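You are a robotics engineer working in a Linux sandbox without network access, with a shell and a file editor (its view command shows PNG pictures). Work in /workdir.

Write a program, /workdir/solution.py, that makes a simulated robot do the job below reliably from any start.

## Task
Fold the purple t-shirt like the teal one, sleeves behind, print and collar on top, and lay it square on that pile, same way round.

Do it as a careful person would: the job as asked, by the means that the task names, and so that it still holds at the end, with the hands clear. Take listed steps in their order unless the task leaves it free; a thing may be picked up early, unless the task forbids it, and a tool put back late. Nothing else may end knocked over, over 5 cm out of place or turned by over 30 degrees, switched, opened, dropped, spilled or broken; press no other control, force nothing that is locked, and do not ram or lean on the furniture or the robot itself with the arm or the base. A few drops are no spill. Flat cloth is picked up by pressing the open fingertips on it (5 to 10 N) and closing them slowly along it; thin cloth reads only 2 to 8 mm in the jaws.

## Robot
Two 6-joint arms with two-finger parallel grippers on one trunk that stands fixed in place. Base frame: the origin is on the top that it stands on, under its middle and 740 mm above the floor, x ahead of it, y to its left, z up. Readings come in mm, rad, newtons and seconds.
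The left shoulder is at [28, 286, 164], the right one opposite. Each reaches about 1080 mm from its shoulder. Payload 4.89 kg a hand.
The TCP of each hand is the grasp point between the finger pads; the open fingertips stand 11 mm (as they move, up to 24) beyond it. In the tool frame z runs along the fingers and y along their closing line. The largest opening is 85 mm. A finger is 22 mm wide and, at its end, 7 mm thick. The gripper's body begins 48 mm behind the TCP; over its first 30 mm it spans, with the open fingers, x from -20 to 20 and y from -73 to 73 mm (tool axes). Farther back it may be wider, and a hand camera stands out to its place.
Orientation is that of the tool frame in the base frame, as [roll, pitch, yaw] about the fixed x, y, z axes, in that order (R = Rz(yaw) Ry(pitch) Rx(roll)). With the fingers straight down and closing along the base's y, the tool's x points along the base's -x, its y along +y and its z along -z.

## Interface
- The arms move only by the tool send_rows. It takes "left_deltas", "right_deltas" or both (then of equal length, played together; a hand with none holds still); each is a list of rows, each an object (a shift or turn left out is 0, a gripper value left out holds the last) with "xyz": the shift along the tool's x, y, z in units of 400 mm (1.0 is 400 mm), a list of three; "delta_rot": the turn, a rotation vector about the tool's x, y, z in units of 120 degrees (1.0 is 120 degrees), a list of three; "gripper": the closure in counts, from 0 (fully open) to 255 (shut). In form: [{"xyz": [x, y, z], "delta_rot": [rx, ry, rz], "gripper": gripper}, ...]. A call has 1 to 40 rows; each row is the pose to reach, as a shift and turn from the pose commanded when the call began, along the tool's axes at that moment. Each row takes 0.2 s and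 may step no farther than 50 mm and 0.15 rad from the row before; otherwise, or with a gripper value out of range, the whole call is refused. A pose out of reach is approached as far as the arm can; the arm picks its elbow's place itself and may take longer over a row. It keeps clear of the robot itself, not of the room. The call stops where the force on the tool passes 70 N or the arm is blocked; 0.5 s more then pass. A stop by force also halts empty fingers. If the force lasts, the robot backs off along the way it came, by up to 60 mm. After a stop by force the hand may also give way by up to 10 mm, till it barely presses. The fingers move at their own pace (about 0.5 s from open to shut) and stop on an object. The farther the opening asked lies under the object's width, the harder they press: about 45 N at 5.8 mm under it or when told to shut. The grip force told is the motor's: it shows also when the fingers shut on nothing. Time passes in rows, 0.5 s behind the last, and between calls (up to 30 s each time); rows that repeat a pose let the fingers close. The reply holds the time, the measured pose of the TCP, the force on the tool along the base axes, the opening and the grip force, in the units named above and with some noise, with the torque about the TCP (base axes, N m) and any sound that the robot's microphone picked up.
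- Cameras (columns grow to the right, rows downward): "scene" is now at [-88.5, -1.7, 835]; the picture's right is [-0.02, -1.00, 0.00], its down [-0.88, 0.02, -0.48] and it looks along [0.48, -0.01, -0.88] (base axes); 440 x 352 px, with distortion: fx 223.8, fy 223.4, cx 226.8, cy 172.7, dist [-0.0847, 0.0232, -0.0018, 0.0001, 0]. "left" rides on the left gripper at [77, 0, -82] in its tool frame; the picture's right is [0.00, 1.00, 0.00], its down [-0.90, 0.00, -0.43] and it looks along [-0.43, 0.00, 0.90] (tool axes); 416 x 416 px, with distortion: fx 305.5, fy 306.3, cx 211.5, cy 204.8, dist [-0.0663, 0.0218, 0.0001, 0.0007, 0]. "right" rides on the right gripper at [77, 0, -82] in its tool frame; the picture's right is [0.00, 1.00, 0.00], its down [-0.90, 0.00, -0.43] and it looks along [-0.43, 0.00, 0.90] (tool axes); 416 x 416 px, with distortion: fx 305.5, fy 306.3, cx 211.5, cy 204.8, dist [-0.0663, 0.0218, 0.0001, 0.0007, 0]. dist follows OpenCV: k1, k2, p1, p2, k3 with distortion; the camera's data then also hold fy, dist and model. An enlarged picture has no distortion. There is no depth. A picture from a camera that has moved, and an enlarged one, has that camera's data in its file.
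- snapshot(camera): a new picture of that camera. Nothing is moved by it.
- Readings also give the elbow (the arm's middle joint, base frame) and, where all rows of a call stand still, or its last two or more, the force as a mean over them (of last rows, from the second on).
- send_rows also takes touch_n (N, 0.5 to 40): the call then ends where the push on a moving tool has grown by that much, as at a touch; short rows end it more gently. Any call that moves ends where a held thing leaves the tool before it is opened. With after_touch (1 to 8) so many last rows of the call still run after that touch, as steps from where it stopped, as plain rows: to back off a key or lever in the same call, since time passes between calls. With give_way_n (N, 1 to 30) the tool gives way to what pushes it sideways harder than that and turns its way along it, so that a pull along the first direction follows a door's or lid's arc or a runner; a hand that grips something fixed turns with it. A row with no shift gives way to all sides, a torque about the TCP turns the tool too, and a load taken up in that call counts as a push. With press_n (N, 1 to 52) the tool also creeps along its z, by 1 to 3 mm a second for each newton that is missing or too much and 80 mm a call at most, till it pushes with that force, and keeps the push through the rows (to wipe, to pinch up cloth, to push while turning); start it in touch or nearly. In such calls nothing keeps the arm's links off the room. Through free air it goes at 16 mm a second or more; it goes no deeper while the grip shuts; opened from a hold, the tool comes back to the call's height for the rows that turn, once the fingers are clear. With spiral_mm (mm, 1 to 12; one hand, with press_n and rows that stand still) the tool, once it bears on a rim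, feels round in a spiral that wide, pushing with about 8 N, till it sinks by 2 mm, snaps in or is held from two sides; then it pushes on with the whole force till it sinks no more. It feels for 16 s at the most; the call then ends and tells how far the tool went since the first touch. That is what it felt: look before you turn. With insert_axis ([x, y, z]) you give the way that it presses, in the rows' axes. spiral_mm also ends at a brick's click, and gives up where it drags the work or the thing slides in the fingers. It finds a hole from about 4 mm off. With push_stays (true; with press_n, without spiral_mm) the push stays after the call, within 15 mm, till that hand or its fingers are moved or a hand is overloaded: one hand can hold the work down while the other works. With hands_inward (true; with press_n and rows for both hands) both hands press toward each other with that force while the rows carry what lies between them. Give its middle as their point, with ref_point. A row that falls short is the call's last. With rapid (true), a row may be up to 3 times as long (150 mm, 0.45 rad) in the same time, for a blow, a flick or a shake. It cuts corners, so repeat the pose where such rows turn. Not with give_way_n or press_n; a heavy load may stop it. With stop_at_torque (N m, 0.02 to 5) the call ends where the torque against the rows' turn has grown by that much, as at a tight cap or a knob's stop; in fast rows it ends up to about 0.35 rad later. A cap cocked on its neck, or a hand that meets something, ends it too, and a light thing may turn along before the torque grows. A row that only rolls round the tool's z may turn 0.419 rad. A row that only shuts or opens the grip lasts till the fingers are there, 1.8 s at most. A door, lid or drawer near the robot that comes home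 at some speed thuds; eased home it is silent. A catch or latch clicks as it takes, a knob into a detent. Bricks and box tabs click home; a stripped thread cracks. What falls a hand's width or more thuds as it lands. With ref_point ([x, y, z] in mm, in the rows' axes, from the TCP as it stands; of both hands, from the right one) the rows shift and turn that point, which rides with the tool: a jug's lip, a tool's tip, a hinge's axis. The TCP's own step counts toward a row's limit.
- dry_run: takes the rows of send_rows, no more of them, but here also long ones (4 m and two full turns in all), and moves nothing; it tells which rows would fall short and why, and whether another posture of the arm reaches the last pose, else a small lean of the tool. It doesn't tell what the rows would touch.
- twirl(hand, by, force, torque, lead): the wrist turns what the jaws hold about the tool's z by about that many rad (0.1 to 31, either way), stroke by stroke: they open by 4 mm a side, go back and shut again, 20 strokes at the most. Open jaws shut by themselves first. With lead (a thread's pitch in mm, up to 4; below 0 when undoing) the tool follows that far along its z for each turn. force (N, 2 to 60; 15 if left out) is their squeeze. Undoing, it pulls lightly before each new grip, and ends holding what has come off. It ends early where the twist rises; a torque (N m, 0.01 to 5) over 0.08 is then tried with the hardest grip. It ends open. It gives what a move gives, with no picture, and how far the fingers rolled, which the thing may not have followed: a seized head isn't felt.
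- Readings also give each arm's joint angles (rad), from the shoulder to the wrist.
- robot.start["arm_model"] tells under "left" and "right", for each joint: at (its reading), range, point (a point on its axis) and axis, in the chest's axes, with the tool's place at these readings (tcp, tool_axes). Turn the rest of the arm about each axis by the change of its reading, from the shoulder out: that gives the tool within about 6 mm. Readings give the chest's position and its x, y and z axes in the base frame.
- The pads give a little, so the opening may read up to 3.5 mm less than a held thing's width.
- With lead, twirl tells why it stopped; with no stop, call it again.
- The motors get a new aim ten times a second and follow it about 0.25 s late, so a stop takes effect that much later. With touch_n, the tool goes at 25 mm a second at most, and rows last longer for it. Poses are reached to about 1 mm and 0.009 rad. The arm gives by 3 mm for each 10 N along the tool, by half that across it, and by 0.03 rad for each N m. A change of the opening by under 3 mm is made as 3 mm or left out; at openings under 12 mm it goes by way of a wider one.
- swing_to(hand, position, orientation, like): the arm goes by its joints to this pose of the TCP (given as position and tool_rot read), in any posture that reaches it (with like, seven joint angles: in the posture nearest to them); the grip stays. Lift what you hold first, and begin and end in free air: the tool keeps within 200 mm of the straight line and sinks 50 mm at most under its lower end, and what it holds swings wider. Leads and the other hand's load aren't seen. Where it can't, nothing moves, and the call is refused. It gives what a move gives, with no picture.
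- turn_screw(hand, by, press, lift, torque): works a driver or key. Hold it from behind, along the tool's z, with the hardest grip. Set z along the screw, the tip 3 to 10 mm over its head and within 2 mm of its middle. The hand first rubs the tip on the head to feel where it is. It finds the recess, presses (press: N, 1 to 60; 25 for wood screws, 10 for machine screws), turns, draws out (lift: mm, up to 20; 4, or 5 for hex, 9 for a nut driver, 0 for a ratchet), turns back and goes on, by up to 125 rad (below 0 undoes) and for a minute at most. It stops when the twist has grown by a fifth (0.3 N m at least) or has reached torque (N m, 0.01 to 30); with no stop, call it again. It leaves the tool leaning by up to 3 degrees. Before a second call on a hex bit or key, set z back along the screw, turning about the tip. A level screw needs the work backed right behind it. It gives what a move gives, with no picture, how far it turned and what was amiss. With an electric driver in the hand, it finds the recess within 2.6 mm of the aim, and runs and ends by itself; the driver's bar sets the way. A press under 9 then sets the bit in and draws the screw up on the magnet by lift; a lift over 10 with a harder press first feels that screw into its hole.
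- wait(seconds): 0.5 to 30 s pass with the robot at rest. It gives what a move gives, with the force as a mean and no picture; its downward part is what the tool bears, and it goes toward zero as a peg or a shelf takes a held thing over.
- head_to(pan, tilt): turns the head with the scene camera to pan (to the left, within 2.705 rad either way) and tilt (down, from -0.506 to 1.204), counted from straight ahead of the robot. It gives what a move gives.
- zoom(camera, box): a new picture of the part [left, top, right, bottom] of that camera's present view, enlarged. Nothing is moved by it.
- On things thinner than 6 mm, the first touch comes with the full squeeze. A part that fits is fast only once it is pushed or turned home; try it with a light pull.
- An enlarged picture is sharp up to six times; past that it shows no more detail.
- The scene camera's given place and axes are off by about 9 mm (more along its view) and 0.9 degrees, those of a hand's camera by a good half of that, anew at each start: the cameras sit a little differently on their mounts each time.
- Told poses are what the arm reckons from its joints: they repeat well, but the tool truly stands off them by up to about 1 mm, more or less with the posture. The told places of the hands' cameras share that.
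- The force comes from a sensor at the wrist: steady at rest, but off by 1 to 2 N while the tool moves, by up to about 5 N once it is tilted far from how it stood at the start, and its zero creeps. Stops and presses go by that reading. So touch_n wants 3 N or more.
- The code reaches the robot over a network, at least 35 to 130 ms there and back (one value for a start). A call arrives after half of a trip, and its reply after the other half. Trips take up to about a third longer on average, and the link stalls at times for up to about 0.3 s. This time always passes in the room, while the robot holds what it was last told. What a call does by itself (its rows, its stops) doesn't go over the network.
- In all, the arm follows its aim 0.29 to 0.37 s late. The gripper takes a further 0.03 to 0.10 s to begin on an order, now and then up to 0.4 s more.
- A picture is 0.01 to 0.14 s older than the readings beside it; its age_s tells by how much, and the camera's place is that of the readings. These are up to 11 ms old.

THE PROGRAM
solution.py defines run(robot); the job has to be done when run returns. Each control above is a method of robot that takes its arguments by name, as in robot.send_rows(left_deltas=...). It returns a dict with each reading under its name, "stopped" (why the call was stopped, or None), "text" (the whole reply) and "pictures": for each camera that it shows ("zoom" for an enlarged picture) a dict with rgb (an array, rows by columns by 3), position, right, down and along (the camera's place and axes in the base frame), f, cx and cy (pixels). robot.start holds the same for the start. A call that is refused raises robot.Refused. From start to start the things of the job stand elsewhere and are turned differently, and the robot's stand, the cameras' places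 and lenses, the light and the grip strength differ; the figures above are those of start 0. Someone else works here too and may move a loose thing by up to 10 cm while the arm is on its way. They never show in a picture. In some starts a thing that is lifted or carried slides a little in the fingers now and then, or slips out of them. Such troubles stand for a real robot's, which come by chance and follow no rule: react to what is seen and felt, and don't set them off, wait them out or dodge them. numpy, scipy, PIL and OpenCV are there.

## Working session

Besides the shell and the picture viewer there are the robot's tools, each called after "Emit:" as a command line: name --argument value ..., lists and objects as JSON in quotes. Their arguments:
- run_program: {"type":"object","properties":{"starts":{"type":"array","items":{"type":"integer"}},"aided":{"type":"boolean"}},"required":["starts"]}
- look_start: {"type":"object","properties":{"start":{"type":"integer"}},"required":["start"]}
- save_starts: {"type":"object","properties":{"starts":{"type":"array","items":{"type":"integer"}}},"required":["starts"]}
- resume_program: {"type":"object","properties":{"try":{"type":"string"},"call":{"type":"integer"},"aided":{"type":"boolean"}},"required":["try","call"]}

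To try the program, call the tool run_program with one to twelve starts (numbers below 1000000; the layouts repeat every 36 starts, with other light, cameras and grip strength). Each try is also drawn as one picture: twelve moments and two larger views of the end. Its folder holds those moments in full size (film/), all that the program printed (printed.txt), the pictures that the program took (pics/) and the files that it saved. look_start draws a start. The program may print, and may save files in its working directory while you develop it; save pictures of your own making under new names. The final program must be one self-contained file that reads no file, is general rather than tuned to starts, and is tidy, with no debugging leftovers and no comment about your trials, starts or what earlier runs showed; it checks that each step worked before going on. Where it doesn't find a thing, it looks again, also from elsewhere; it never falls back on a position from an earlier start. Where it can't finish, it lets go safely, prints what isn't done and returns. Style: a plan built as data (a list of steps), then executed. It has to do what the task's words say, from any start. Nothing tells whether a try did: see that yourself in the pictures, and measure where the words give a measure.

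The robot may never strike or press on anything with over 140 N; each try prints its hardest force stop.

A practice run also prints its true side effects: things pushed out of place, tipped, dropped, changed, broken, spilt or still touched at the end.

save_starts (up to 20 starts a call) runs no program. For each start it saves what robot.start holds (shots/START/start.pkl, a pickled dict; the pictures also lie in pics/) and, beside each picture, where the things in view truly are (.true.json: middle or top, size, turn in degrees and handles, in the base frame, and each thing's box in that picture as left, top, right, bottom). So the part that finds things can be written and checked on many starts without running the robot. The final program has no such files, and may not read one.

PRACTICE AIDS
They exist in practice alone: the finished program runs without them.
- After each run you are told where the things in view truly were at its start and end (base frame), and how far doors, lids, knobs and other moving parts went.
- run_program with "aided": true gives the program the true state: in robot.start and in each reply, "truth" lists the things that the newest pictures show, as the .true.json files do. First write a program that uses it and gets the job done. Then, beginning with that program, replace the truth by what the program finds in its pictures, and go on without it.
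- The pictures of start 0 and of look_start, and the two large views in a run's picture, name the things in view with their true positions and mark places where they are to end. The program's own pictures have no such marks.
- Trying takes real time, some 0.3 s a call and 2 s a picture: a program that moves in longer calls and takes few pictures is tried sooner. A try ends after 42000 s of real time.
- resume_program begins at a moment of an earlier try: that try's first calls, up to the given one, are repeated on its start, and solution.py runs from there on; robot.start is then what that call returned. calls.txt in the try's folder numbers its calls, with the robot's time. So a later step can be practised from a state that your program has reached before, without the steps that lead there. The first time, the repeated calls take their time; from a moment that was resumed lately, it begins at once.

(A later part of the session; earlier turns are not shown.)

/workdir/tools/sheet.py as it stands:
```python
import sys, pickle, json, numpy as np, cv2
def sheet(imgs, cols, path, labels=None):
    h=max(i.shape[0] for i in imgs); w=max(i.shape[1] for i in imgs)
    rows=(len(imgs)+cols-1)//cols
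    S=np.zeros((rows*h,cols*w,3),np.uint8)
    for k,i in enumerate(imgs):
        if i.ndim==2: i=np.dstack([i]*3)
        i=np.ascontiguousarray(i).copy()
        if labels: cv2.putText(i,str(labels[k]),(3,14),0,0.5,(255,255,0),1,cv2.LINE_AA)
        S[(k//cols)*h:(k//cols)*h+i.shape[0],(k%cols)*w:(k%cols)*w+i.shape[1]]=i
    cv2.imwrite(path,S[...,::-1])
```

Emit:
run_program --starts '[0]' --aided true

```text
start 0: the program ran to its end; ended at 8 s after 10 calls; force stops 0; side effects: none; picture: runs/004_start0/film.png
truly, at the start (base frame, mm): purple t-shirt middle [348.0, -59.0, 24.0], its own corners (two of the hem, then the upper outer ends) [[372.0, -40.0, 1.0], [347.0, -38.0, 1.0], [313.0, -101.0, 1.0], [328.0, 21.0, 7.0]], the middle of its top edge [373.0, -114.0, 10.0], 23% lying open; folded teal t-shirt middle [256.0, 260.0, 31.0], turned 77.0 degrees; folded yellow t-shirt middle [257.0, 259.0, 10.0], turned 75.0 degrees
truly, at the end (base frame, mm): purple t-shirt middle [348.0, -59.0, 24.0], its own corners (two of the hem, then the upper outer ends) [[372.0, -40.0, 1.0], [347.0, -38.0, 1.0], [313.0, -101.0, 1.0], [328.0, 21.0, 7.0]], the middle of its top edge [373.0, -114.0, 10.0], 23% lying open; folded teal t-shirt middle [256.0, 260.0, 31.0], turned 77.0 degrees; folded yellow t-shirt middle [257.0, 259.0, 10.0], turned 75.0 degrees
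0.4395585060119629 2.37 times; it has an f, cx and cy of its own {'position': array([-88.5,  -1.7, 835. ]), 'right': array([-0.0246, -0.9997,  0.    ]), 'down': array([-0.876 ,  0.0215, -0.4819]), 'along': array([ 0.4817, -0.0118, -0.8762]), 'f': 530.6, 'cx': 287.0, 'cy': 131.7, 'age_s': 0.087, 'rgb': (351, 440, 3)}
rows 8 real 1.4 clock: 2.5
left_position: [256.0, 259.8, 250.1]
left_tool_rot: [-3.14, -0.438, 3.14]
left_contact_force: [0.2, -0.1, -0.1]
left_torque: [0.03, 0.01, -0.02]
left_width: 85.2
left_finger_force: 0.1
left_joint angles: [0.086, -0.408, 0.0, 2.089, 1.243, 1.534, 0.077]
left_elbow: [-109.1, 427.2, 554.1]
right_position: [347.6, -78.8, 250.5]
right_tool_rot: [-3.135, -0.436, 3.14]
right_contact_force: [-0.4, -0.7, -0.1]
right_torque: [0.11, -0.02, -0.03]
right_width: 85.2
right_finger_force: 0.0
right_joint angles: [0.459, 0.061, 0.0, 1.716, 1.377, 1.388, 0.422]
right_elbow: [80.0, -402.0, 588.1]
left joints allow a turn about the tool's z of: [3.142, -2.967]
right joints allow a turn about the tool's z of: [2.618, -3.491]
chest position: [-0.0, -0.0, 164.0]
chest axes: [[1.0, 0.0001, 0.0], [-0.0001, 1.0, 0.0], [0.0, 0.0, 1.0]]
head pan, tilt: [-0.024, 1.068] []
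0.42322397232055664
1.35 times; it has an f, cx and cy of its own
clock: 8.4
left_position: [256.1, 259.9, 250.0]
left_tool_rot: [-3.142, -0.44, 3.14]
left_contact_force: [0.4, -0.1, 0.1]
left_mean force: [0.36, -0.13, 0.0]
left_torque: [0.03, 0.01, -0.02]
left_width: 85.2
left_finger_force: 0.1
left_joint angles: [0.086, -0.408, 0.0, 2.087, 1.243, 1.536, 0.077]
left_elbow: [-109.0, 427.9, 553.9]
right_position: [347.8, -79.1, 250.6]
right_tool_rot: [-3.138, -0.436, 3.14]
right_contact_force: [-0.4, -1.0, -0.2]
right_mean force: [-0.37, -0.77, -0.09]
right_torque: [0.15, -0.03, -0.04]
right_width: 85.2
right_finger_force: 0.1
right_joint angles: [0.457, 0.059, 0.0, 1.716, 1.377, 1.386, 0.421]
right_elbow: [79.8, -403.1, 587.9]
chest position: [-0.0, -0.0, 164.0]
chest axes: [[1.0, 0.0, 0.0], [0.0, 1.0, 0.0], [0.0, 0.0, 1.0]]
head pan, tilt: [-0.024, 1.068] 3.106341600418091
```

```bash
cd /workdir; ls -R runs | tail -60
```

```text
runs:
002_start1
004_start0

runs/002_start1:
pics

runs/002_start1/pics:
000_left.json
000_left.png
000_right.json
000_right.png
000_scene.json
000_scene.png

runs/004_start0:
calls.txt
film
film.png
pics
printed.txt
solution.py

runs/004_start0/film:
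00_0s.png
01_0s.png
02_3s.png
03_3s.png
04_3s.png
05_3s.png
06_8s.png
07_8s.png
08_8s.png
09_8s.png
10_8s.png
11_8s.png

runs/004_start0/pics:
000_left.json
000_left.png
000_right.json
000_right.png
000_scene.json
000_scene.png
001_zoom.json
001_zoom.png
002_zoom.json
002_zoom.png
003_zoom.json
003_zoom.png
005_left.json
005_left.png
006_right.json
006_right.png
007_scene.json
007_scene.png
008_zoom.json
008_zoom.png
009_zoom.json
009_zoom.png
```

```bash
cd /workdir; cat runs/004_start0/calls.txt; python3 - <<'E'
import sys; sys.path.insert(0,'tools')
from sheet import *
p='runs/004_start0/pics/'
L=['001_zoom','002_zoom','003_zoom','005_left','006_right','007_scene','008_zoom','009_zoom']
sheet([cv2.imread(p+l+'.png')[...,::-1] for l in L],4,'view/a.png',L)
E
```

```text
1 0.1 s zoom
2 0.1 s zoom
3 0.2 s zoom
4 2.5 s send_rows
5 2.6 s snapshot
6 2.6 s snapshot
7 2.7 s snapshot
8 2.8 s zoom
9 2.8 s zoom
10 8.4 s wait
```

View /workdir/view/a.png

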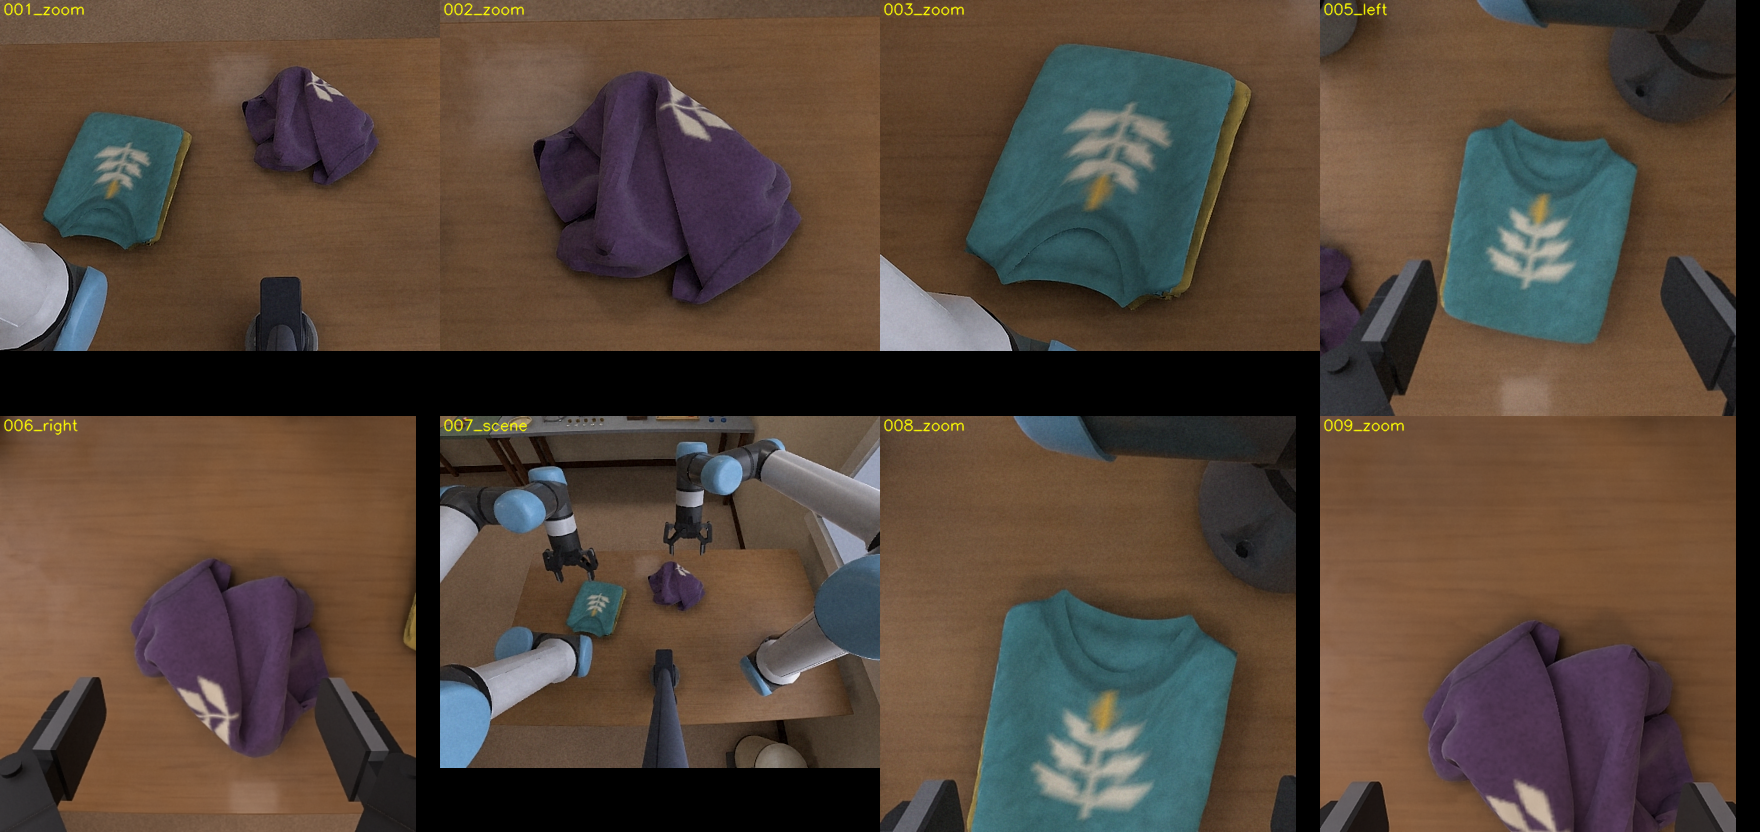

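View /workdir/runs/004_start0/film.png

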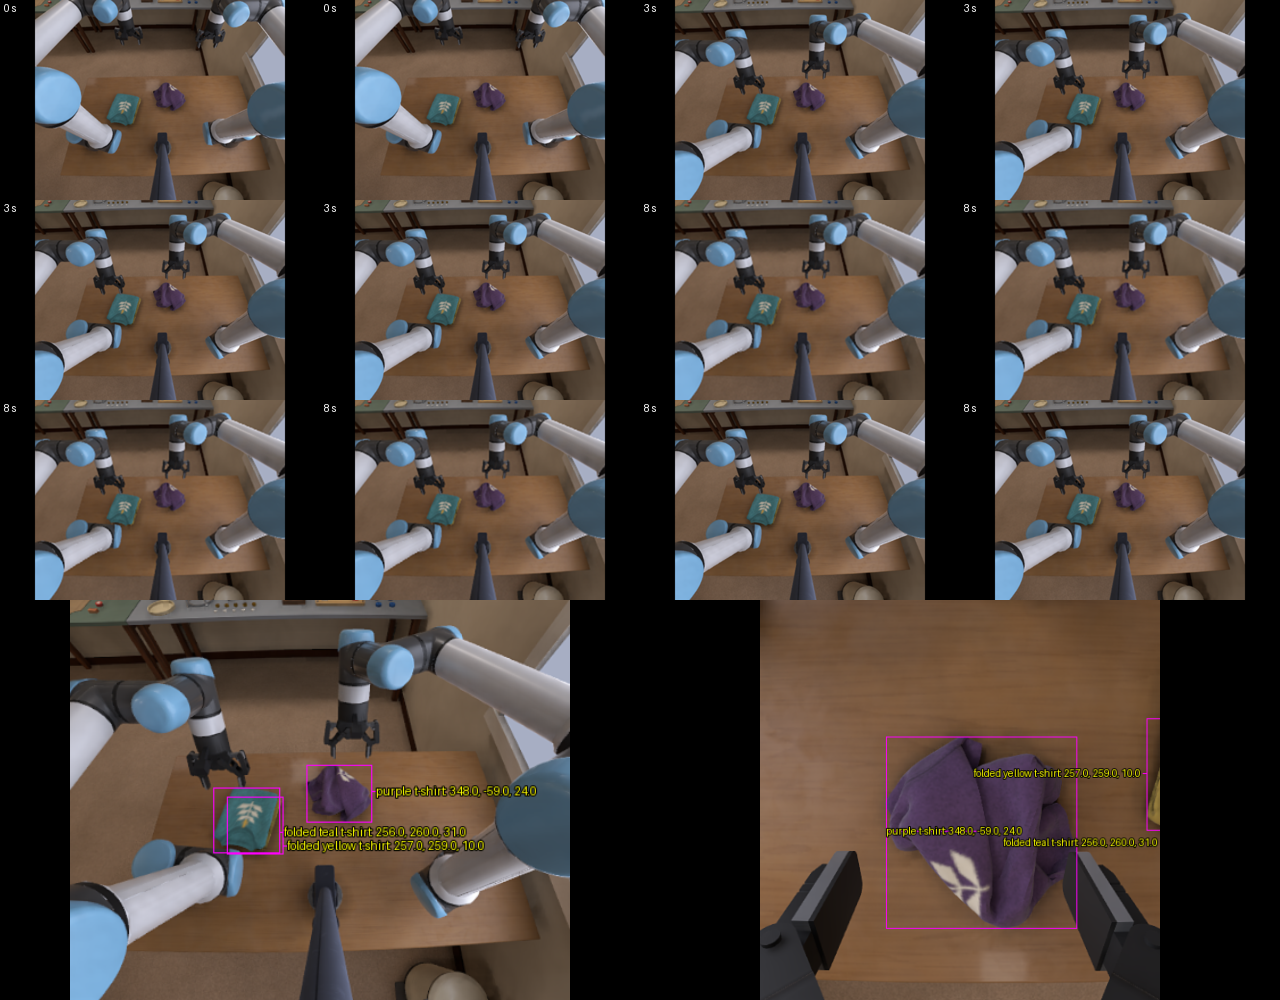

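```bash
cd /workdir; cat > tools/geo.py <<'E'
import numpy as np, cv2, json
def load(path):
    p=json.load(open(path+'.json')); p={k:(np.array(v) if isinstance(v,list) else v) for k,v in p.items()}
    p['rgb']=cv2.imread(path+'.png')[...,::-1].copy(); return p
def project(p,P):
    d=np.asarray(P,float)-p['position']
    z=d@p['along']; x=d@p['right']/z; y=d@p['down']/z
    if 'dist' in p:
        k1,k2,p1,p2,k3=p['dist']; r=x*x+y*y; s=1+k1*r+k2*r*r+k3*r**3
        x,y=x*s+2*p1*x*y+p2*(r+2*x*x),y*s+p1*(r+2*y*y)+2*p2*x*y
    u=np.stack([p['f']*x+p['cx'],p.get('fy',p['f'])*y+p['cy']],-1)
    u[z<=1]=-1e4
    return u
def top(p,x0=-350,x1=750,y0=-900,y1=900,res=3,z=0):
    X,Y=np.meshgrid(np.arange(x1,x0,-res),np.arange(y1,y0,-res),indexing='ij')
    u=project(p,np.stack([X,Y,np.full(X.shape,z)],-1)).astype(np.float32)
    return cv2.remap(p['rgb'],u[...,0],u[...,1],cv2.INTER_LINEAR)
E
python3 - <<'E'
import sys; sys.path.insert(0,'tools')
from sheet import *; from geo import *
D=[pickle.load(open(f'shots/{s}/start.pkl','rb')) for s in range(36)]
I=[]
for d in D:
    t=top(d['pictures']['scene'],res=5)
    t=np.clip(t*(90/np.median(t[t.sum(2)>0])),0,255).astype(np.uint8)
    for x in range(-200,701,200): cv2.line(t,(0,(750-x)//5),(8,(750-x)//5),(255,255,0))
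    for x in range(-200,701,200):
        for y in range(-800,801,200): cv2.circle(t,((900-y)//5,(750-x)//5),1,(0,255,0) if x or y else (255,0,0),-1)
    for y in(420,-420): cv2.circle(t,((900-y)//5,(750-60)//5),15,(255,0,0))
    I.append(t)
sheet(I[:20],5,'view/a.png',list(range(20)));sheet(I[20:],5,'view/b.png',list(range(20,36)))
E
```

```text
(no output)
```

View /workdir/view/a.png

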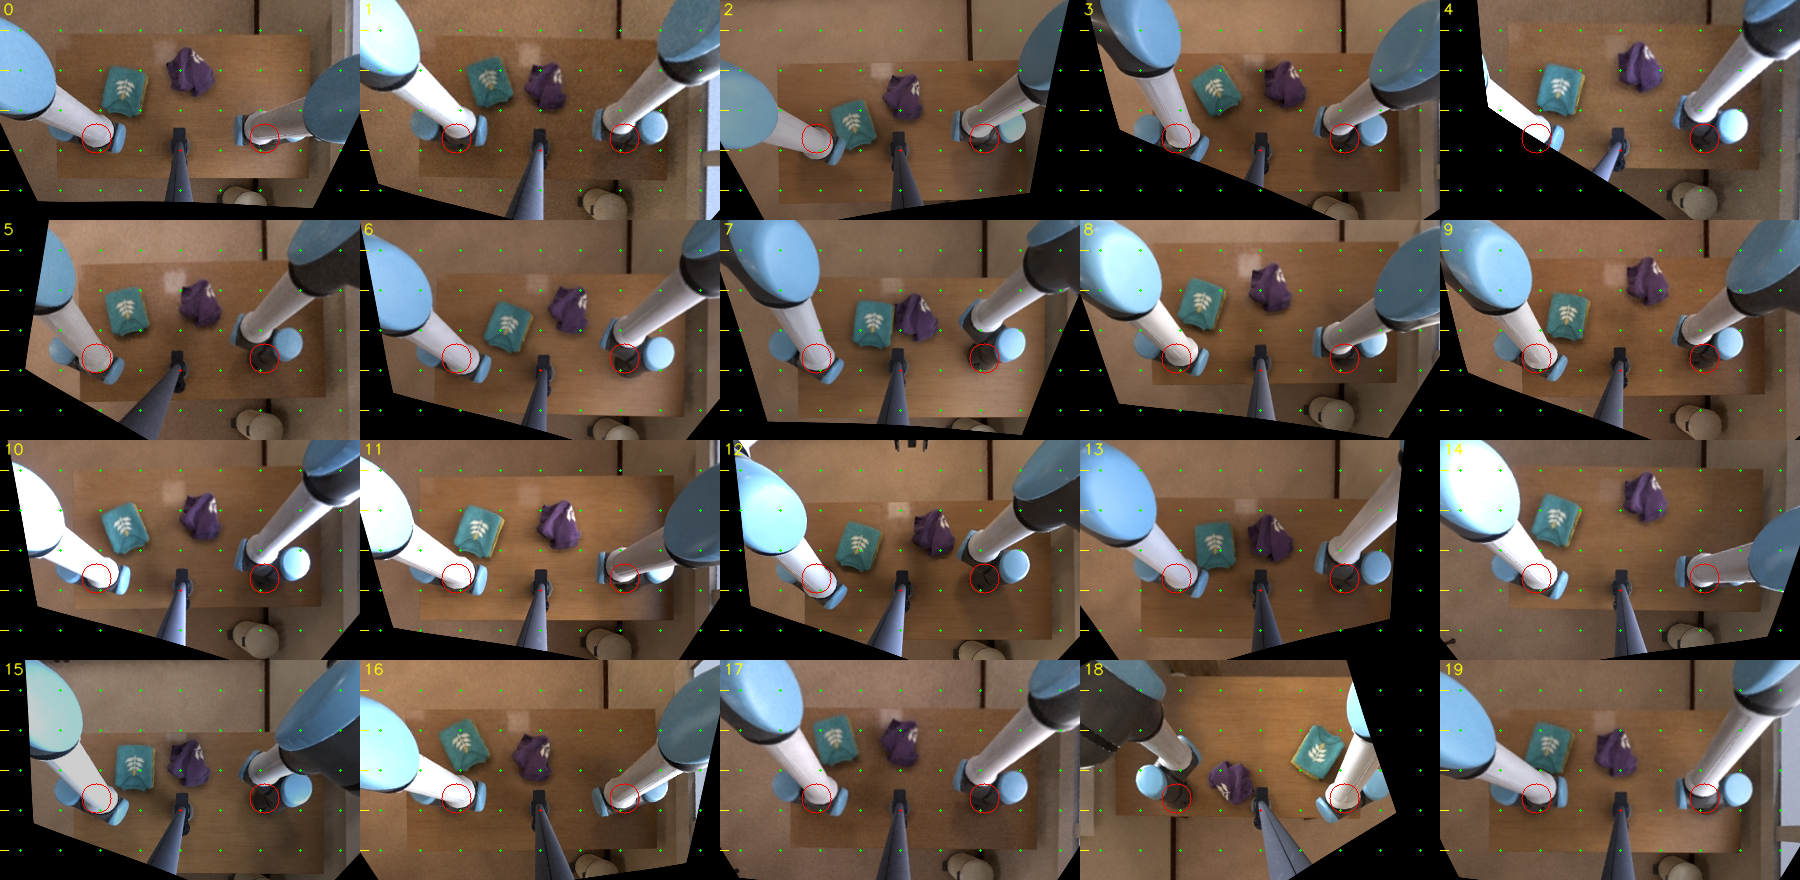

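View /workdir/view/b.png

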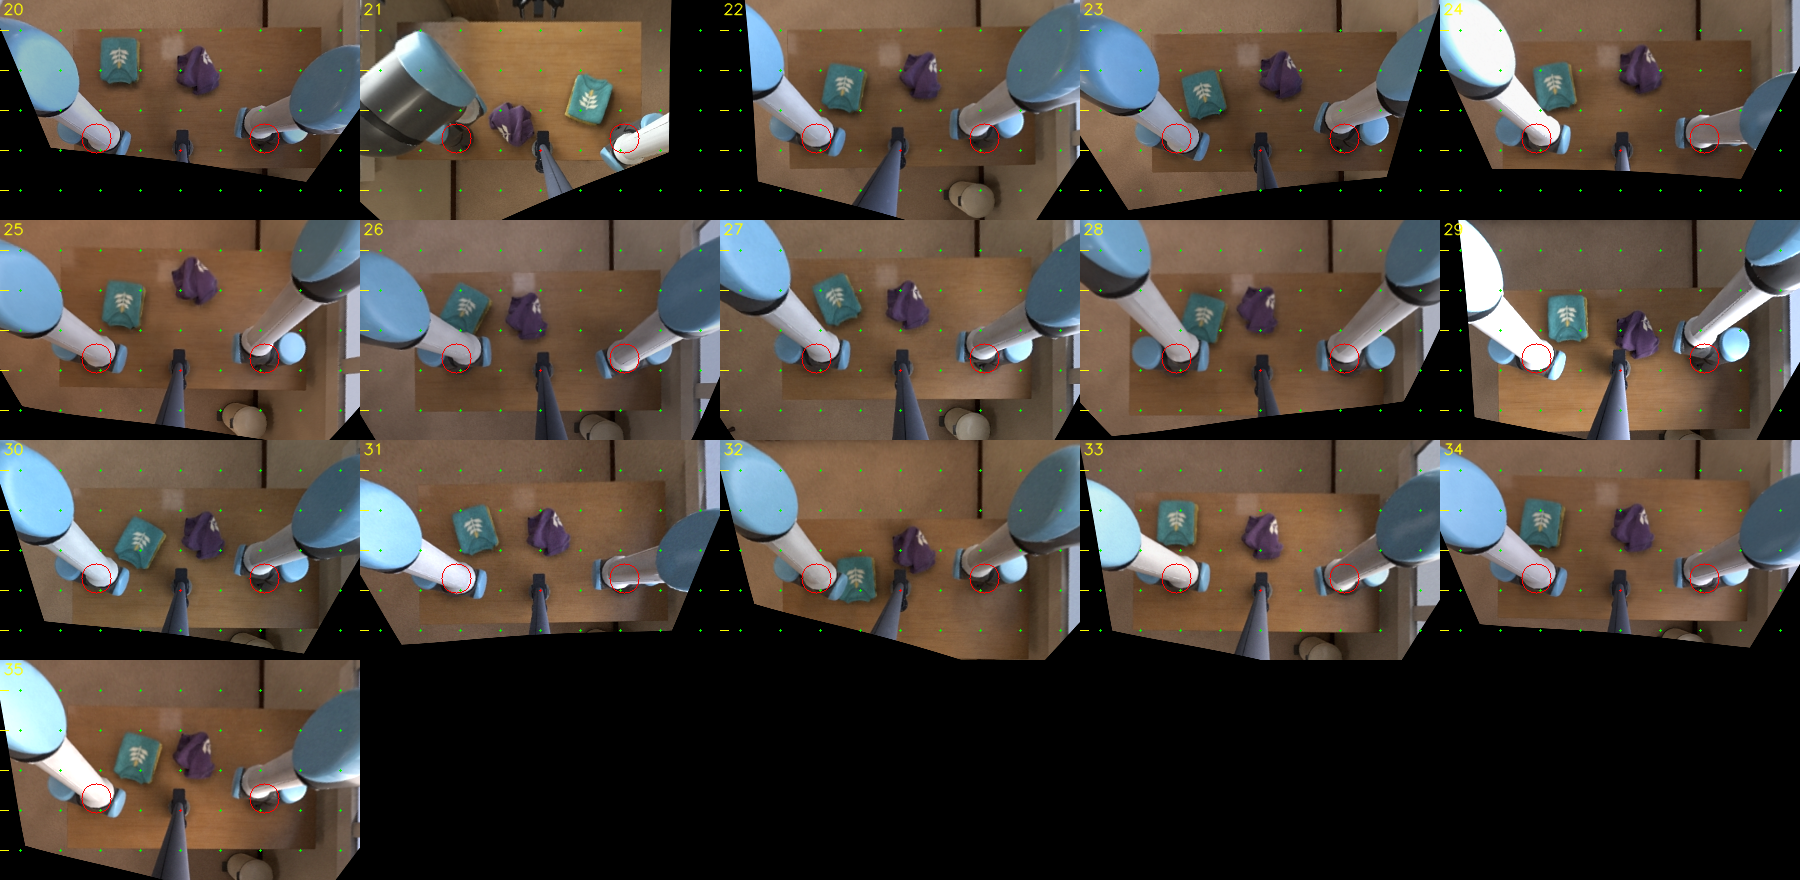

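```bash
cd /workdir; mkdir -p src exp; cat > src/dev.py <<'E'
import time
import cv2
import numpy as np
from scipy.spatial.transform import Rotation as Rot, Slerp

HANDS = ('left', 'right')
DOWN = Rot.from_matrix(np.diag([-1., 1, -1]))
def down(yaw=0.0, pitch=0.0, roll=0.0):
    return Rot.from_euler('z', yaw) * Rot.from_euler('y', pitch) * Rot.from_euler('x', roll) * DOWN
def frame(z, x):
    z=np.array(z,float); z/=np.linalg.norm(z); x=np.array(x,float); x-=z*(x@z); x/=np.linalg.norm(x)
    return Rot.from_matrix(np.c_[x,np.cross(z,x),z])
def V(*a): return np.array(a,float)
def project(p,P):
    d=np.asarray(P,float)-p['position']
    z=d@p['along']; x=d@p['right']/z; y=d@p['down']/z
    if 'dist' in p:
        k1,k2,p1,p2,k3=p['dist']; r=x*x+y*y; s=1+k1*r+k2*r*r+k3*r**3
        x,y=x*s+2*p1*x*y+p2*(r+2*x*x),y*s+p1*(r+2*y*y)+2*p2*x*y
    return np.stack([p['f']*x+p['cx'],p.get('fy',p['f'])*y+p['cy']],-1)

class R:
    def __init__(s, robot):
        s.r=robot; s.last=robot.start; s.cmd={}; s.t0=time.time(); s.cam=dict(robot.start.get('pictures',{}))
        for h in HANDS: s.sync(h)
    def meas(s,h): return np.array(s.last[h+'_position']),Rot.from_euler('xyz',s.last[h+'_tool_rot'])
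    def sync(s,h): s.cmd[h]=s.meas(h)
    def say(s,tag,hs=HANDS):
        l=s.last
        print(tag,'t',l['clock'],'real',round(time.time()-s.t0),'stop',l['stopped'],*[f"{h[0]} {l[h+'_position']} F{l[h+'_contact_force']} w{l[h+'_width']} g{l[h+'_finger_force']}" for h in hs])
        extra=[x for x in l['text'].split('\n') if not x.startswith(('left','right','clock','chest','head pan'))]
        if extra: print('    ',extra)
    def rows(s, paths, **kw):
        """paths: hand -> list of (p, r, grip)"""
        n=max(len(v) for v in paths.values())
        for i in range(0,n,40):
            a={}
            for h,L in paths.items():
                L=(L+[L[-1]]*n)[i:min(n,i+40)]
                p0,r0=s.cmd[h]
                a[h+'_deltas']=[dict(xyz=list(r0.inv().apply(p-p0)/400),delta_rot=list((r0.inv()*r).as_rotvec()/np.radians(120)),**({} if g is None else {'gripper':int(g)})) for p,r,g in L]
                s.cmd[h]=(L[-1][0],L[-1][1])
            s.last=s.r.send_rows(**a,**kw)
            for h in paths:
                if s.last['stopped'] or 'press_n' in kw or np.linalg.norm(s.meas(h)[0]-s.cmd[h][0])>6: s.sync(h)
            if s.last['stopped']: break
        s.say('rows %d'%n,list(paths))
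        return s.last
    def go(s, *ways, step=40, turn=0.13, grip=None, hold=0, **kw):
        """each way: hand -> (p, r)"""
        hs=[h for h in HANDS if any(h in w for w in ways)]
        cur={h:s.cmd[h] for h in hs}; P={h:[] for h in hs}
        for w in ways:
            g={h:(np.array(w[h][0],float) if w[h][0] is not None else cur[h][0],w[h][1] if w[h][1] is not None else cur[h][1]) if h in w else cur[h] for h in hs}
            n=max([1]+[int(np.ceil(max(np.linalg.norm(g[h][0]-cur[h][0])/w.get('step',step),(cur[h][1].inv()*g[h][1]).magnitude()/turn))) for h in hs])
            for h in hs:
                rv=(cur[h][1].inv()*g[h][1]).as_rotvec()
                gg=grip.get(h) if isinstance(grip,dict) else grip
                P[h]+=[(cur[h][0]+(g[h][0]-cur[h][0])*k/n,cur[h][1]*Rot.from_rotvec(rv*k/n),gg) for k in range(1,n+1)]
            cur=g
        for h in hs: P[h]+=[P[h][-1]]*hold
        return s.rows(P,**kw)
    def grip(s,hs,a,b=None,n=1,hold=0,**kw):
        if isinstance(hs,str): hs=[hs]
        G=[a] if b is None else list(np.linspace(a,b,n))
        G+=[G[-1]]*hold
        return s.rows({h:[(*s.cmd[h],g) for g in G] for h in hs},**kw)
    def snap(s,c):
        r=s.r.snapshot(camera=c); s.cam[c]=r['pictures'][c]
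        if 'truth' in r: s.truth=r['truth']; s.tr()
        return s.cam[c]
    def tr(s):
        T=s.truth['things'] if isinstance(s.truth,dict) else s.truth
        for t in T:
            if 'purple' in t['name']: s.shirt=t; print('   TRUE',{k:t[k] for k in t if k in('centre','own_corners','neck','lies_open','top_z')})
    def zoom(s,c,P):
        if c not in s.cam: s.snap(c)
        u=project(s.cam[c],np.array(P,float)); lo=u.min(0); hi=u.max(0); H,W=s.cam[c]['rgb'].shape[:2]
        box=[int(max(0,lo[0])),int(max(0,lo[1])),int(min(W,hi[0]+1)),int(min(H,hi[1]+1))]
        r=s.r.zoom(camera=c,box=box)
        if 'truth' in r: s.truth=r['truth']; s.tr()
        return r['pictures']['zoom']
def cube(c,r):
    return [np.array(c,float)+np.array([a,b,d])*r for a in(-1,1) for b in(-1,1) for d in(-1,1)]
E
cat > tools/mk.sh <<'E'
#!/bin/bash
cd /workdir; cat src/dev.py exp/$1.py > solution.py; python3 -m py_compile solution.py; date
E
chmod +x tools/mk.sh
cat > tools/pics.py <<'E'
import sys,glob,os; sys.path.insert(0,'/workdir/tools')
from sheet import *
run=sys.argv[1]
if run=='last': run=sorted(glob.glob('/workdir/runs/*'))[-1]
else: run=glob.glob(f'/workdir/runs/{run}*')[0]
F=[f for f in sorted(glob.glob(run+'/pics/*.png')) if not os.path.basename(f).startswith('000')]
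a=int(sys.argv[2]) if len(sys.argv)>2 else 0; b=int(sys.argv[3]) if len(sys.argv)>3 else 999
pat=sys.argv[4] if len(sys.argv)>4 else ''
F=[f for f in F if a<=int(os.path.basename(f)[:3])<=b and pat in os.path.basename(f)]
I=[cv2.imread(f)[...,::-1] for f in F]
sc=1 if len(I)<=12 else 0.7 if len(I)<=24 else 0.5
I=[cv2.resize(i,None,fx=sc,fy=sc,interpolation=cv2.INTER_AREA) for i in I]
sheet(I,min(len(I),{1:4,0.7:6,0.5:8}[sc]),'/workdir/view/a.png',[os.path.basename(f)[:-4] for f in F]); print(run,len(F))
E
cat > exp/e1.py <<'E'
def run(robot):
    r=R(robot)
    r.go({'right':([385,-70,120],down(0)),'left':([450,330,330],down(0))})
    r.go({'right':([385,-70,25],down(0))},step=20)
    r.grip('right',0,255,6,hold=2)
    r.snap('right')
    r.go({'right':([330,-100,250],None)},step=30)
    r.snap('scene')
    r.go({'right':([330,-100,520],None)},step=30,hold=3)
    r.snap('scene')
    r.go({'left':([400,380,330],frame([0,-1,0],[0,0,1]))})
    r.snap('left')
    r.snap('scene')
    print(robot.wait(seconds=2)['text'])
    r.snap('left')
E
tools/mk.sh e1
```

```text
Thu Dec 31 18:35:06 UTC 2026
```

Emit:
run_program --starts '[0]' --aided true

```text
start 0: the program ran to its end; ended at 21 s after 13 calls; force stops 0; side effects: purple tee is still touched; picture: runs/005_start0/film.png
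truly, at the start (base frame, mm): purple t-shirt middle [348.0, -59.0, 24.0], its own corners (two of the hem, then the upper outer ends) [[372.0, -40.0, 1.0], [347.0, -38.0, 1.0], [313.0, -101.0, 1.0], [328.0, 21.0, 7.0]], the middle of its top edge [373.0, -114.0, 10.0], 23% lying open; folded teal t-shirt middle [256.0, 260.0, 31.0], turned 77.0 degrees; folded yellow t-shirt middle [257.0, 259.0, 10.0], turned 75.0 degrees
truly, at the end (base frame, mm): purple t-shirt middle [298.0, -93.0, 471.0], its own corners (two of the hem, then the upper outer ends) [[317.0, -96.0, 483.0], [263.0, -93.0, 341.0], [234.0, -129.0, 389.0], [291.0, -62.0, 424.0]], the middle of its top edge [311.0, -117.0, 477.0], 13% lying open; folded teal t-shirt middle [256.0, 260.0, 31.0], turned 77.0 degrees; folded yellow t-shirt middle [257.0, 259.0, 10.0], turned 75.0 degrees
 [384.9, -69.8, 25.5] F[-0.5, -0.3, 1.2] w85.2 g0.1
rows 8 t 7.9 real 73 stop None r [385.9, -68.5, 32.1] F[2.1, 2.0, 17.1] w14.4 g40.3
   TRUE {'centre': [355.0, -63.0, 20.0], 'top_z': 68.0, 'own_corners': [[373.0, -64.0, 1.0], [344.0, -51.0, 1.0], [311.0, -102.0, 1.0], [348.0, 10.0, 8.0]], 'lies_open': 0.19, 'neck': [374.0, -88.0, 5.0]}
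rows 8 t 10.3 real 110 stop None r [329.8, -97.9, 243.7] F[-0.1, -0.8, -0.8] w14.1 g38.5
   TRUE {'centre': [298.0, -92.0, 195.0], 'top_z': 271.0, 'own_corners': [[317.0, -95.0, 207.0], [266.0, -92.0, 65.0], [238.0, -126.0, 112.0], [291.0, -61.0, 148.0]], 'lies_open': 0.13, 'neck': [312.0, -116.0, 200.0]}
rows 13 t 13.7 real 156 stop None r [329.8, -98.4, 520.0] F[0.3, -0.4, -1.3] w14.1 g38.1
   TRUE {'centre': [298.0, -93.0, 471.0], 'top_z': 548.0, 'own_corners': [[317.0, -96.0, 483.0], [262.0, -93.0, 341.0], [234.0, -129.0, 389.0], [290.0, -62.0, 424.0]], 'lies_open': 0.14, 'neck': [311.0, -117.0, 477.0]}
rows 17 t 17.9 real 208 stop None l [400.2, 380.6, 330.3] F[8.6, 1.6, -4.1] w85.2 g0.1
   TRUE {'centre': [298.0, -93.0, 471.0], 'top_z': 548.0, 'own_corners': [[317.0, -96.0, 483.0], [263.0, -93.0, 341.0], [234.0, -129.0, 389.0], [291.0, -62.0, 424.0]], 'lies_open': 0.13, 'neck': [311.0, -117.0, 477.0]}
   TRUE {'centre': [298.0, -93.0, 471.0], 'top_z': 548.0, 'own_corners': [[317.0, -96.0, 483.0], [263.0, -93.0, 341.0], [234.0, -129.0, 389.0], [291.0, -62.0, 424.0]], 'lies_open': 0.13, 'neck': [311.0, -117.0, 477.0]}
clock: 20.6
left_position: [400.1, 380.5, 330.3]
left_tool_rot: [0.396, -1.571, 1.177]
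left_contact_force: [8.4, 1.7, -4.1]
left_mean force: [8.52, 1.63, -4.12]
left_torque: [-0.55, -0.02, -1.33]
left_width: 85.2
left_finger_force: 0.0
left_joint angles: [-0.883, 0.033, 0.0, 1.955, 0.417, 0.881, 0.0]
left_elbow: [73.9, 425.9, 589.1]
right_position: [329.8, -98.4, 520.0]
right_tool_rot: [-3.14, 0.002, 3.14]
right_contact_force: [0.5, -0.4, -1.1]
right_mean force: [0.22, -0.42, -0.97]
right_torque: [0.13, 0.05, -0.02]
right_width: 14.1
right_finger_force: 37.9
right_joint angles: [0.548, -0.122, 0.0, 1.227, 1.105, 1.573, 0.55]
right_elbow: [12.1, -440.9, 585.9]
chest position: [-0.0, -0.0, 164.0]
chest axes: [[1.0, 0.0, 0.0], [0.0, 1.0, 0.0], [0.0, 0.0, 1.0]]
head pan, tilt: [-0.024, 1.068]
   TRUE {'centre': [298.0, -93.0, 471.0], 'top_z': 548.0, 'own_corners': [[317.0, -96.0, 483.0], [263.0, -93.0, 341.0], [234.0, -129.0, 389.0], [291.0, -62.0, 424.0]], 'lies_open': 0.13, 'neck': [311.0, -117.0, 477.0]}
```

```bash
cd /workdir; python3 tools/pics.py last
```

```text
/workdir/runs/005_start0 6
```

View /workdir/view/a.png

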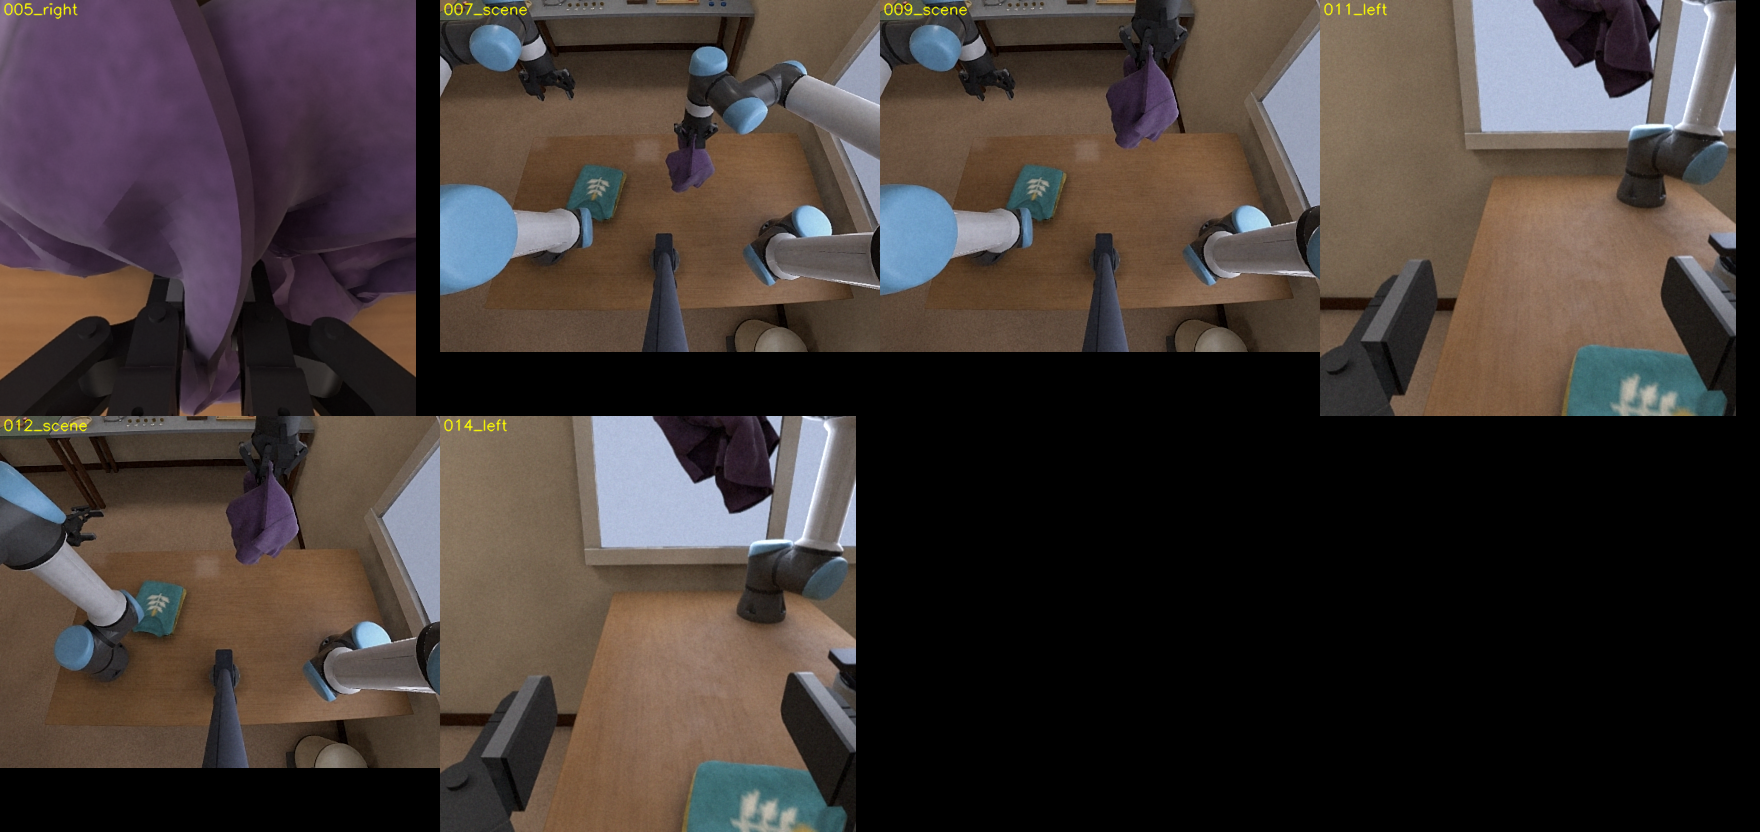

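```bash
cd /workdir; cat runs/005_start0/printed.txt | head -8 | cut -c1-200; cat > exp/e2.py <<'E'
def campose(target, dist, az, el, up=None):
    a=V(np.cos(az)*np.cos(el),np.sin(az)*np.cos(el),-np.sin(el))
    upv=V(np.cos(az)*np.sin(el),np.sin(az)*np.sin(el),np.cos(el))*(-1)
    dn=-upv
    right=np.cross(dn,a)
    C=np.c_[right,dn,a]
    T=np.c_[V(0,1,0),V(-0.9036,0,-0.4284),V(-0.4284,0,0.9036)]
    Rm=Rot.from_matrix(C@T.T)
    return np.array(target)-a*dist-Rm.apply(V(77,0,-82)),Rm
def run(robot):
    r=R(robot)
    c=V(348,-59,24)
    r.go({'left':([500,350,330],down(0))})
    for az,el in((0,1.57),(0,0.9),(1.2,0.8),(2.3,0.9),(-1.2,0.8)):
        p,q=campose(c,420,az,el)
        r.go({'right':(p,q)}); r.snap('right'); r.zoom('right',cube(c,105))
E
tools/mk.sh e2
```

```text
rows 8 t 2.4 real 1 stop None l [449.3, 329.7, 329.9] F[0.0, -0.6, -0.4] w85.2 g0.0 r [384.1, -69.2, 120.3] F[-0.5, -0.3, -0.6] w85.2 g0.0
rows 5 t 4.1 real 10 stop None r [384.9, -69.8, 25.5] F[-0.5, -0.3, 1.2] w85.2 g0.1
rows 8 t 7.9 real 73 stop None r [385.9, -68.5, 32.1] F[2.1, 2.0, 17.1] w14.4 g40.3
   TRUE {'centre': [355.0, -63.0, 20.0], 'top_z': 68.0, 'own_corners': [[373.0, -64.0, 1.0], [344.0, -51.0, 1.0], [311.0, -102.0, 1.0], [348.0, 10.0, 8.0]], 'lies_open': 0.19, 'neck': [374.0, -88.0, 5
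rows 8 t 10.3 real 110 stop None r [329.8, -97.9, 243.7] F[-0.1, -0.8, -0.8] w14.1 g38.5
   TRUE {'centre': [298.0, -92.0, 195.0], 'top_z': 271.0, 'own_corners': [[317.0, -95.0, 207.0], [266.0, -92.0, 65.0], [238.0, -126.0, 112.0], [291.0, -61.0, 148.0]], 'lies_open': 0.13, 'neck': [312.0
rows 13 t 13.7 real 156 stop None r [329.8, -98.4, 520.0] F[0.3, -0.4, -1.3] w14.1 g38.1
   TRUE {'centre': [298.0, -93.0, 471.0], 'top_z': 548.0, 'own_corners': [[317.0, -96.0, 483.0], [262.0, -93.0, 341.0], [234.0, -129.0, 389.0], [290.0, -62.0, 424.0]], 'lies_open': 0.14, 'neck': [311.
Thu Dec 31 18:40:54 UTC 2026
```

Emit:
run_program --starts '[0]'

```text
start 0: the program ran to its end; ended at 15 s after 16 calls; force stops 0; side effects: none; picture: runs/006_start0/film.png
truly, at the start (base frame, mm): purple t-shirt middle [348.0, -59.0, 24.0], its own corners (two of the hem, then the upper outer ends) [[372.0, -40.0, 1.0], [347.0, -38.0, 1.0], [313.0, -101.0, 1.0], [328.0, 21.0, 7.0]], the middle of its top edge [373.0, -114.0, 10.0], 23% lying open; folded teal t-shirt middle [256.0, 260.0, 31.0], turned 77.0 degrees; folded yellow t-shirt middle [257.0, 259.0, 10.0], turned 75.0 degrees
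truly, at the end (base frame, mm): purple t-shirt middle [348.0, -59.0, 24.0], its own corners (two of the hem, then the upper outer ends) [[372.0, -40.0, 1.0], [347.0, -38.0, 1.0], [313.0, -101.0, 1.0], [328.0, 21.0, 7.0]], the middle of its top edge [373.0, -114.0, 10.0], 23% lying open; folded teal t-shirt middle [256.0, 260.0, 31.0], turned 77.0 degrees; folded yellow t-shirt middle [257.0, 259.0, 10.0], turned 75.0 degrees
rows 5 t 1.7 real 1 stop None l [499.3, 349.7, 330.2] F[0.2, 0.0, 0.1] w85.2 g0.1
rows 6 t 3.7 real 2 stop None r [382.1, -59.4, 336.9] F[-0.5, -0.9, -0.1] w85.2 g0.0
rows 6 t 5.7 real 4 stop None r [180.2, -59.1, 291.3] F[0.6, -0.2, -0.1] w85.2 g0.1
rows 10 t 8.6 real 6 stop None r [277.7, -239.2, 272.6] F[0.7, -0.9, -1.0] w85.2 g0.0
rows 9 t 11.3 real 8 stop None r [459.8, -183.5, 290.6] F[-0.3, -0.8, -1.0] w85.2 g0.1
rows 22 t 14.5 real 10 stop None r [364.9, -26.4, 280.8] F[-0.5, 0.0, 0.7] w85.2 g0.0
```

```bash
cd /workdir; python3 - <<'E'
import sys,glob; sys.path.insert(0,'tools')
from sheet import *; from geo import *
run=sorted(glob.glob('runs/*'))[-1]
I=[]
P=[[372.0, -40.0, 1.0], [347.0, -38.0, 1.0], [313.0, -101.0, 1.0], [328.0, 21.0, 7.0],[373.0, -114.0, 10.0]]
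for f in sorted(glob.glob(run+'/pics/*zoom.png')):
    p=load(f[:-4]); im=cv2.resize(p['rgb'],None,fx=1.4,fy=1.4,interpolation=cv2.INTER_CUBIC); im=(255*(im/255*1.2).clip(0,1)**0.8).astype(np.uint8)
    for n,u in zip(['h1','h2','s1','s2','n'],project(p,P)*1.4): cv2.circle(im,tuple(int(x) for x in u),2,(0,255,0),-1); cv2.putText(im,n,tuple(int(x) for x in u),0,0.4,(0,255,0))
    I.append(im)
sheet(I,3,'view/a.png')
E
```

```text
(no output)
```

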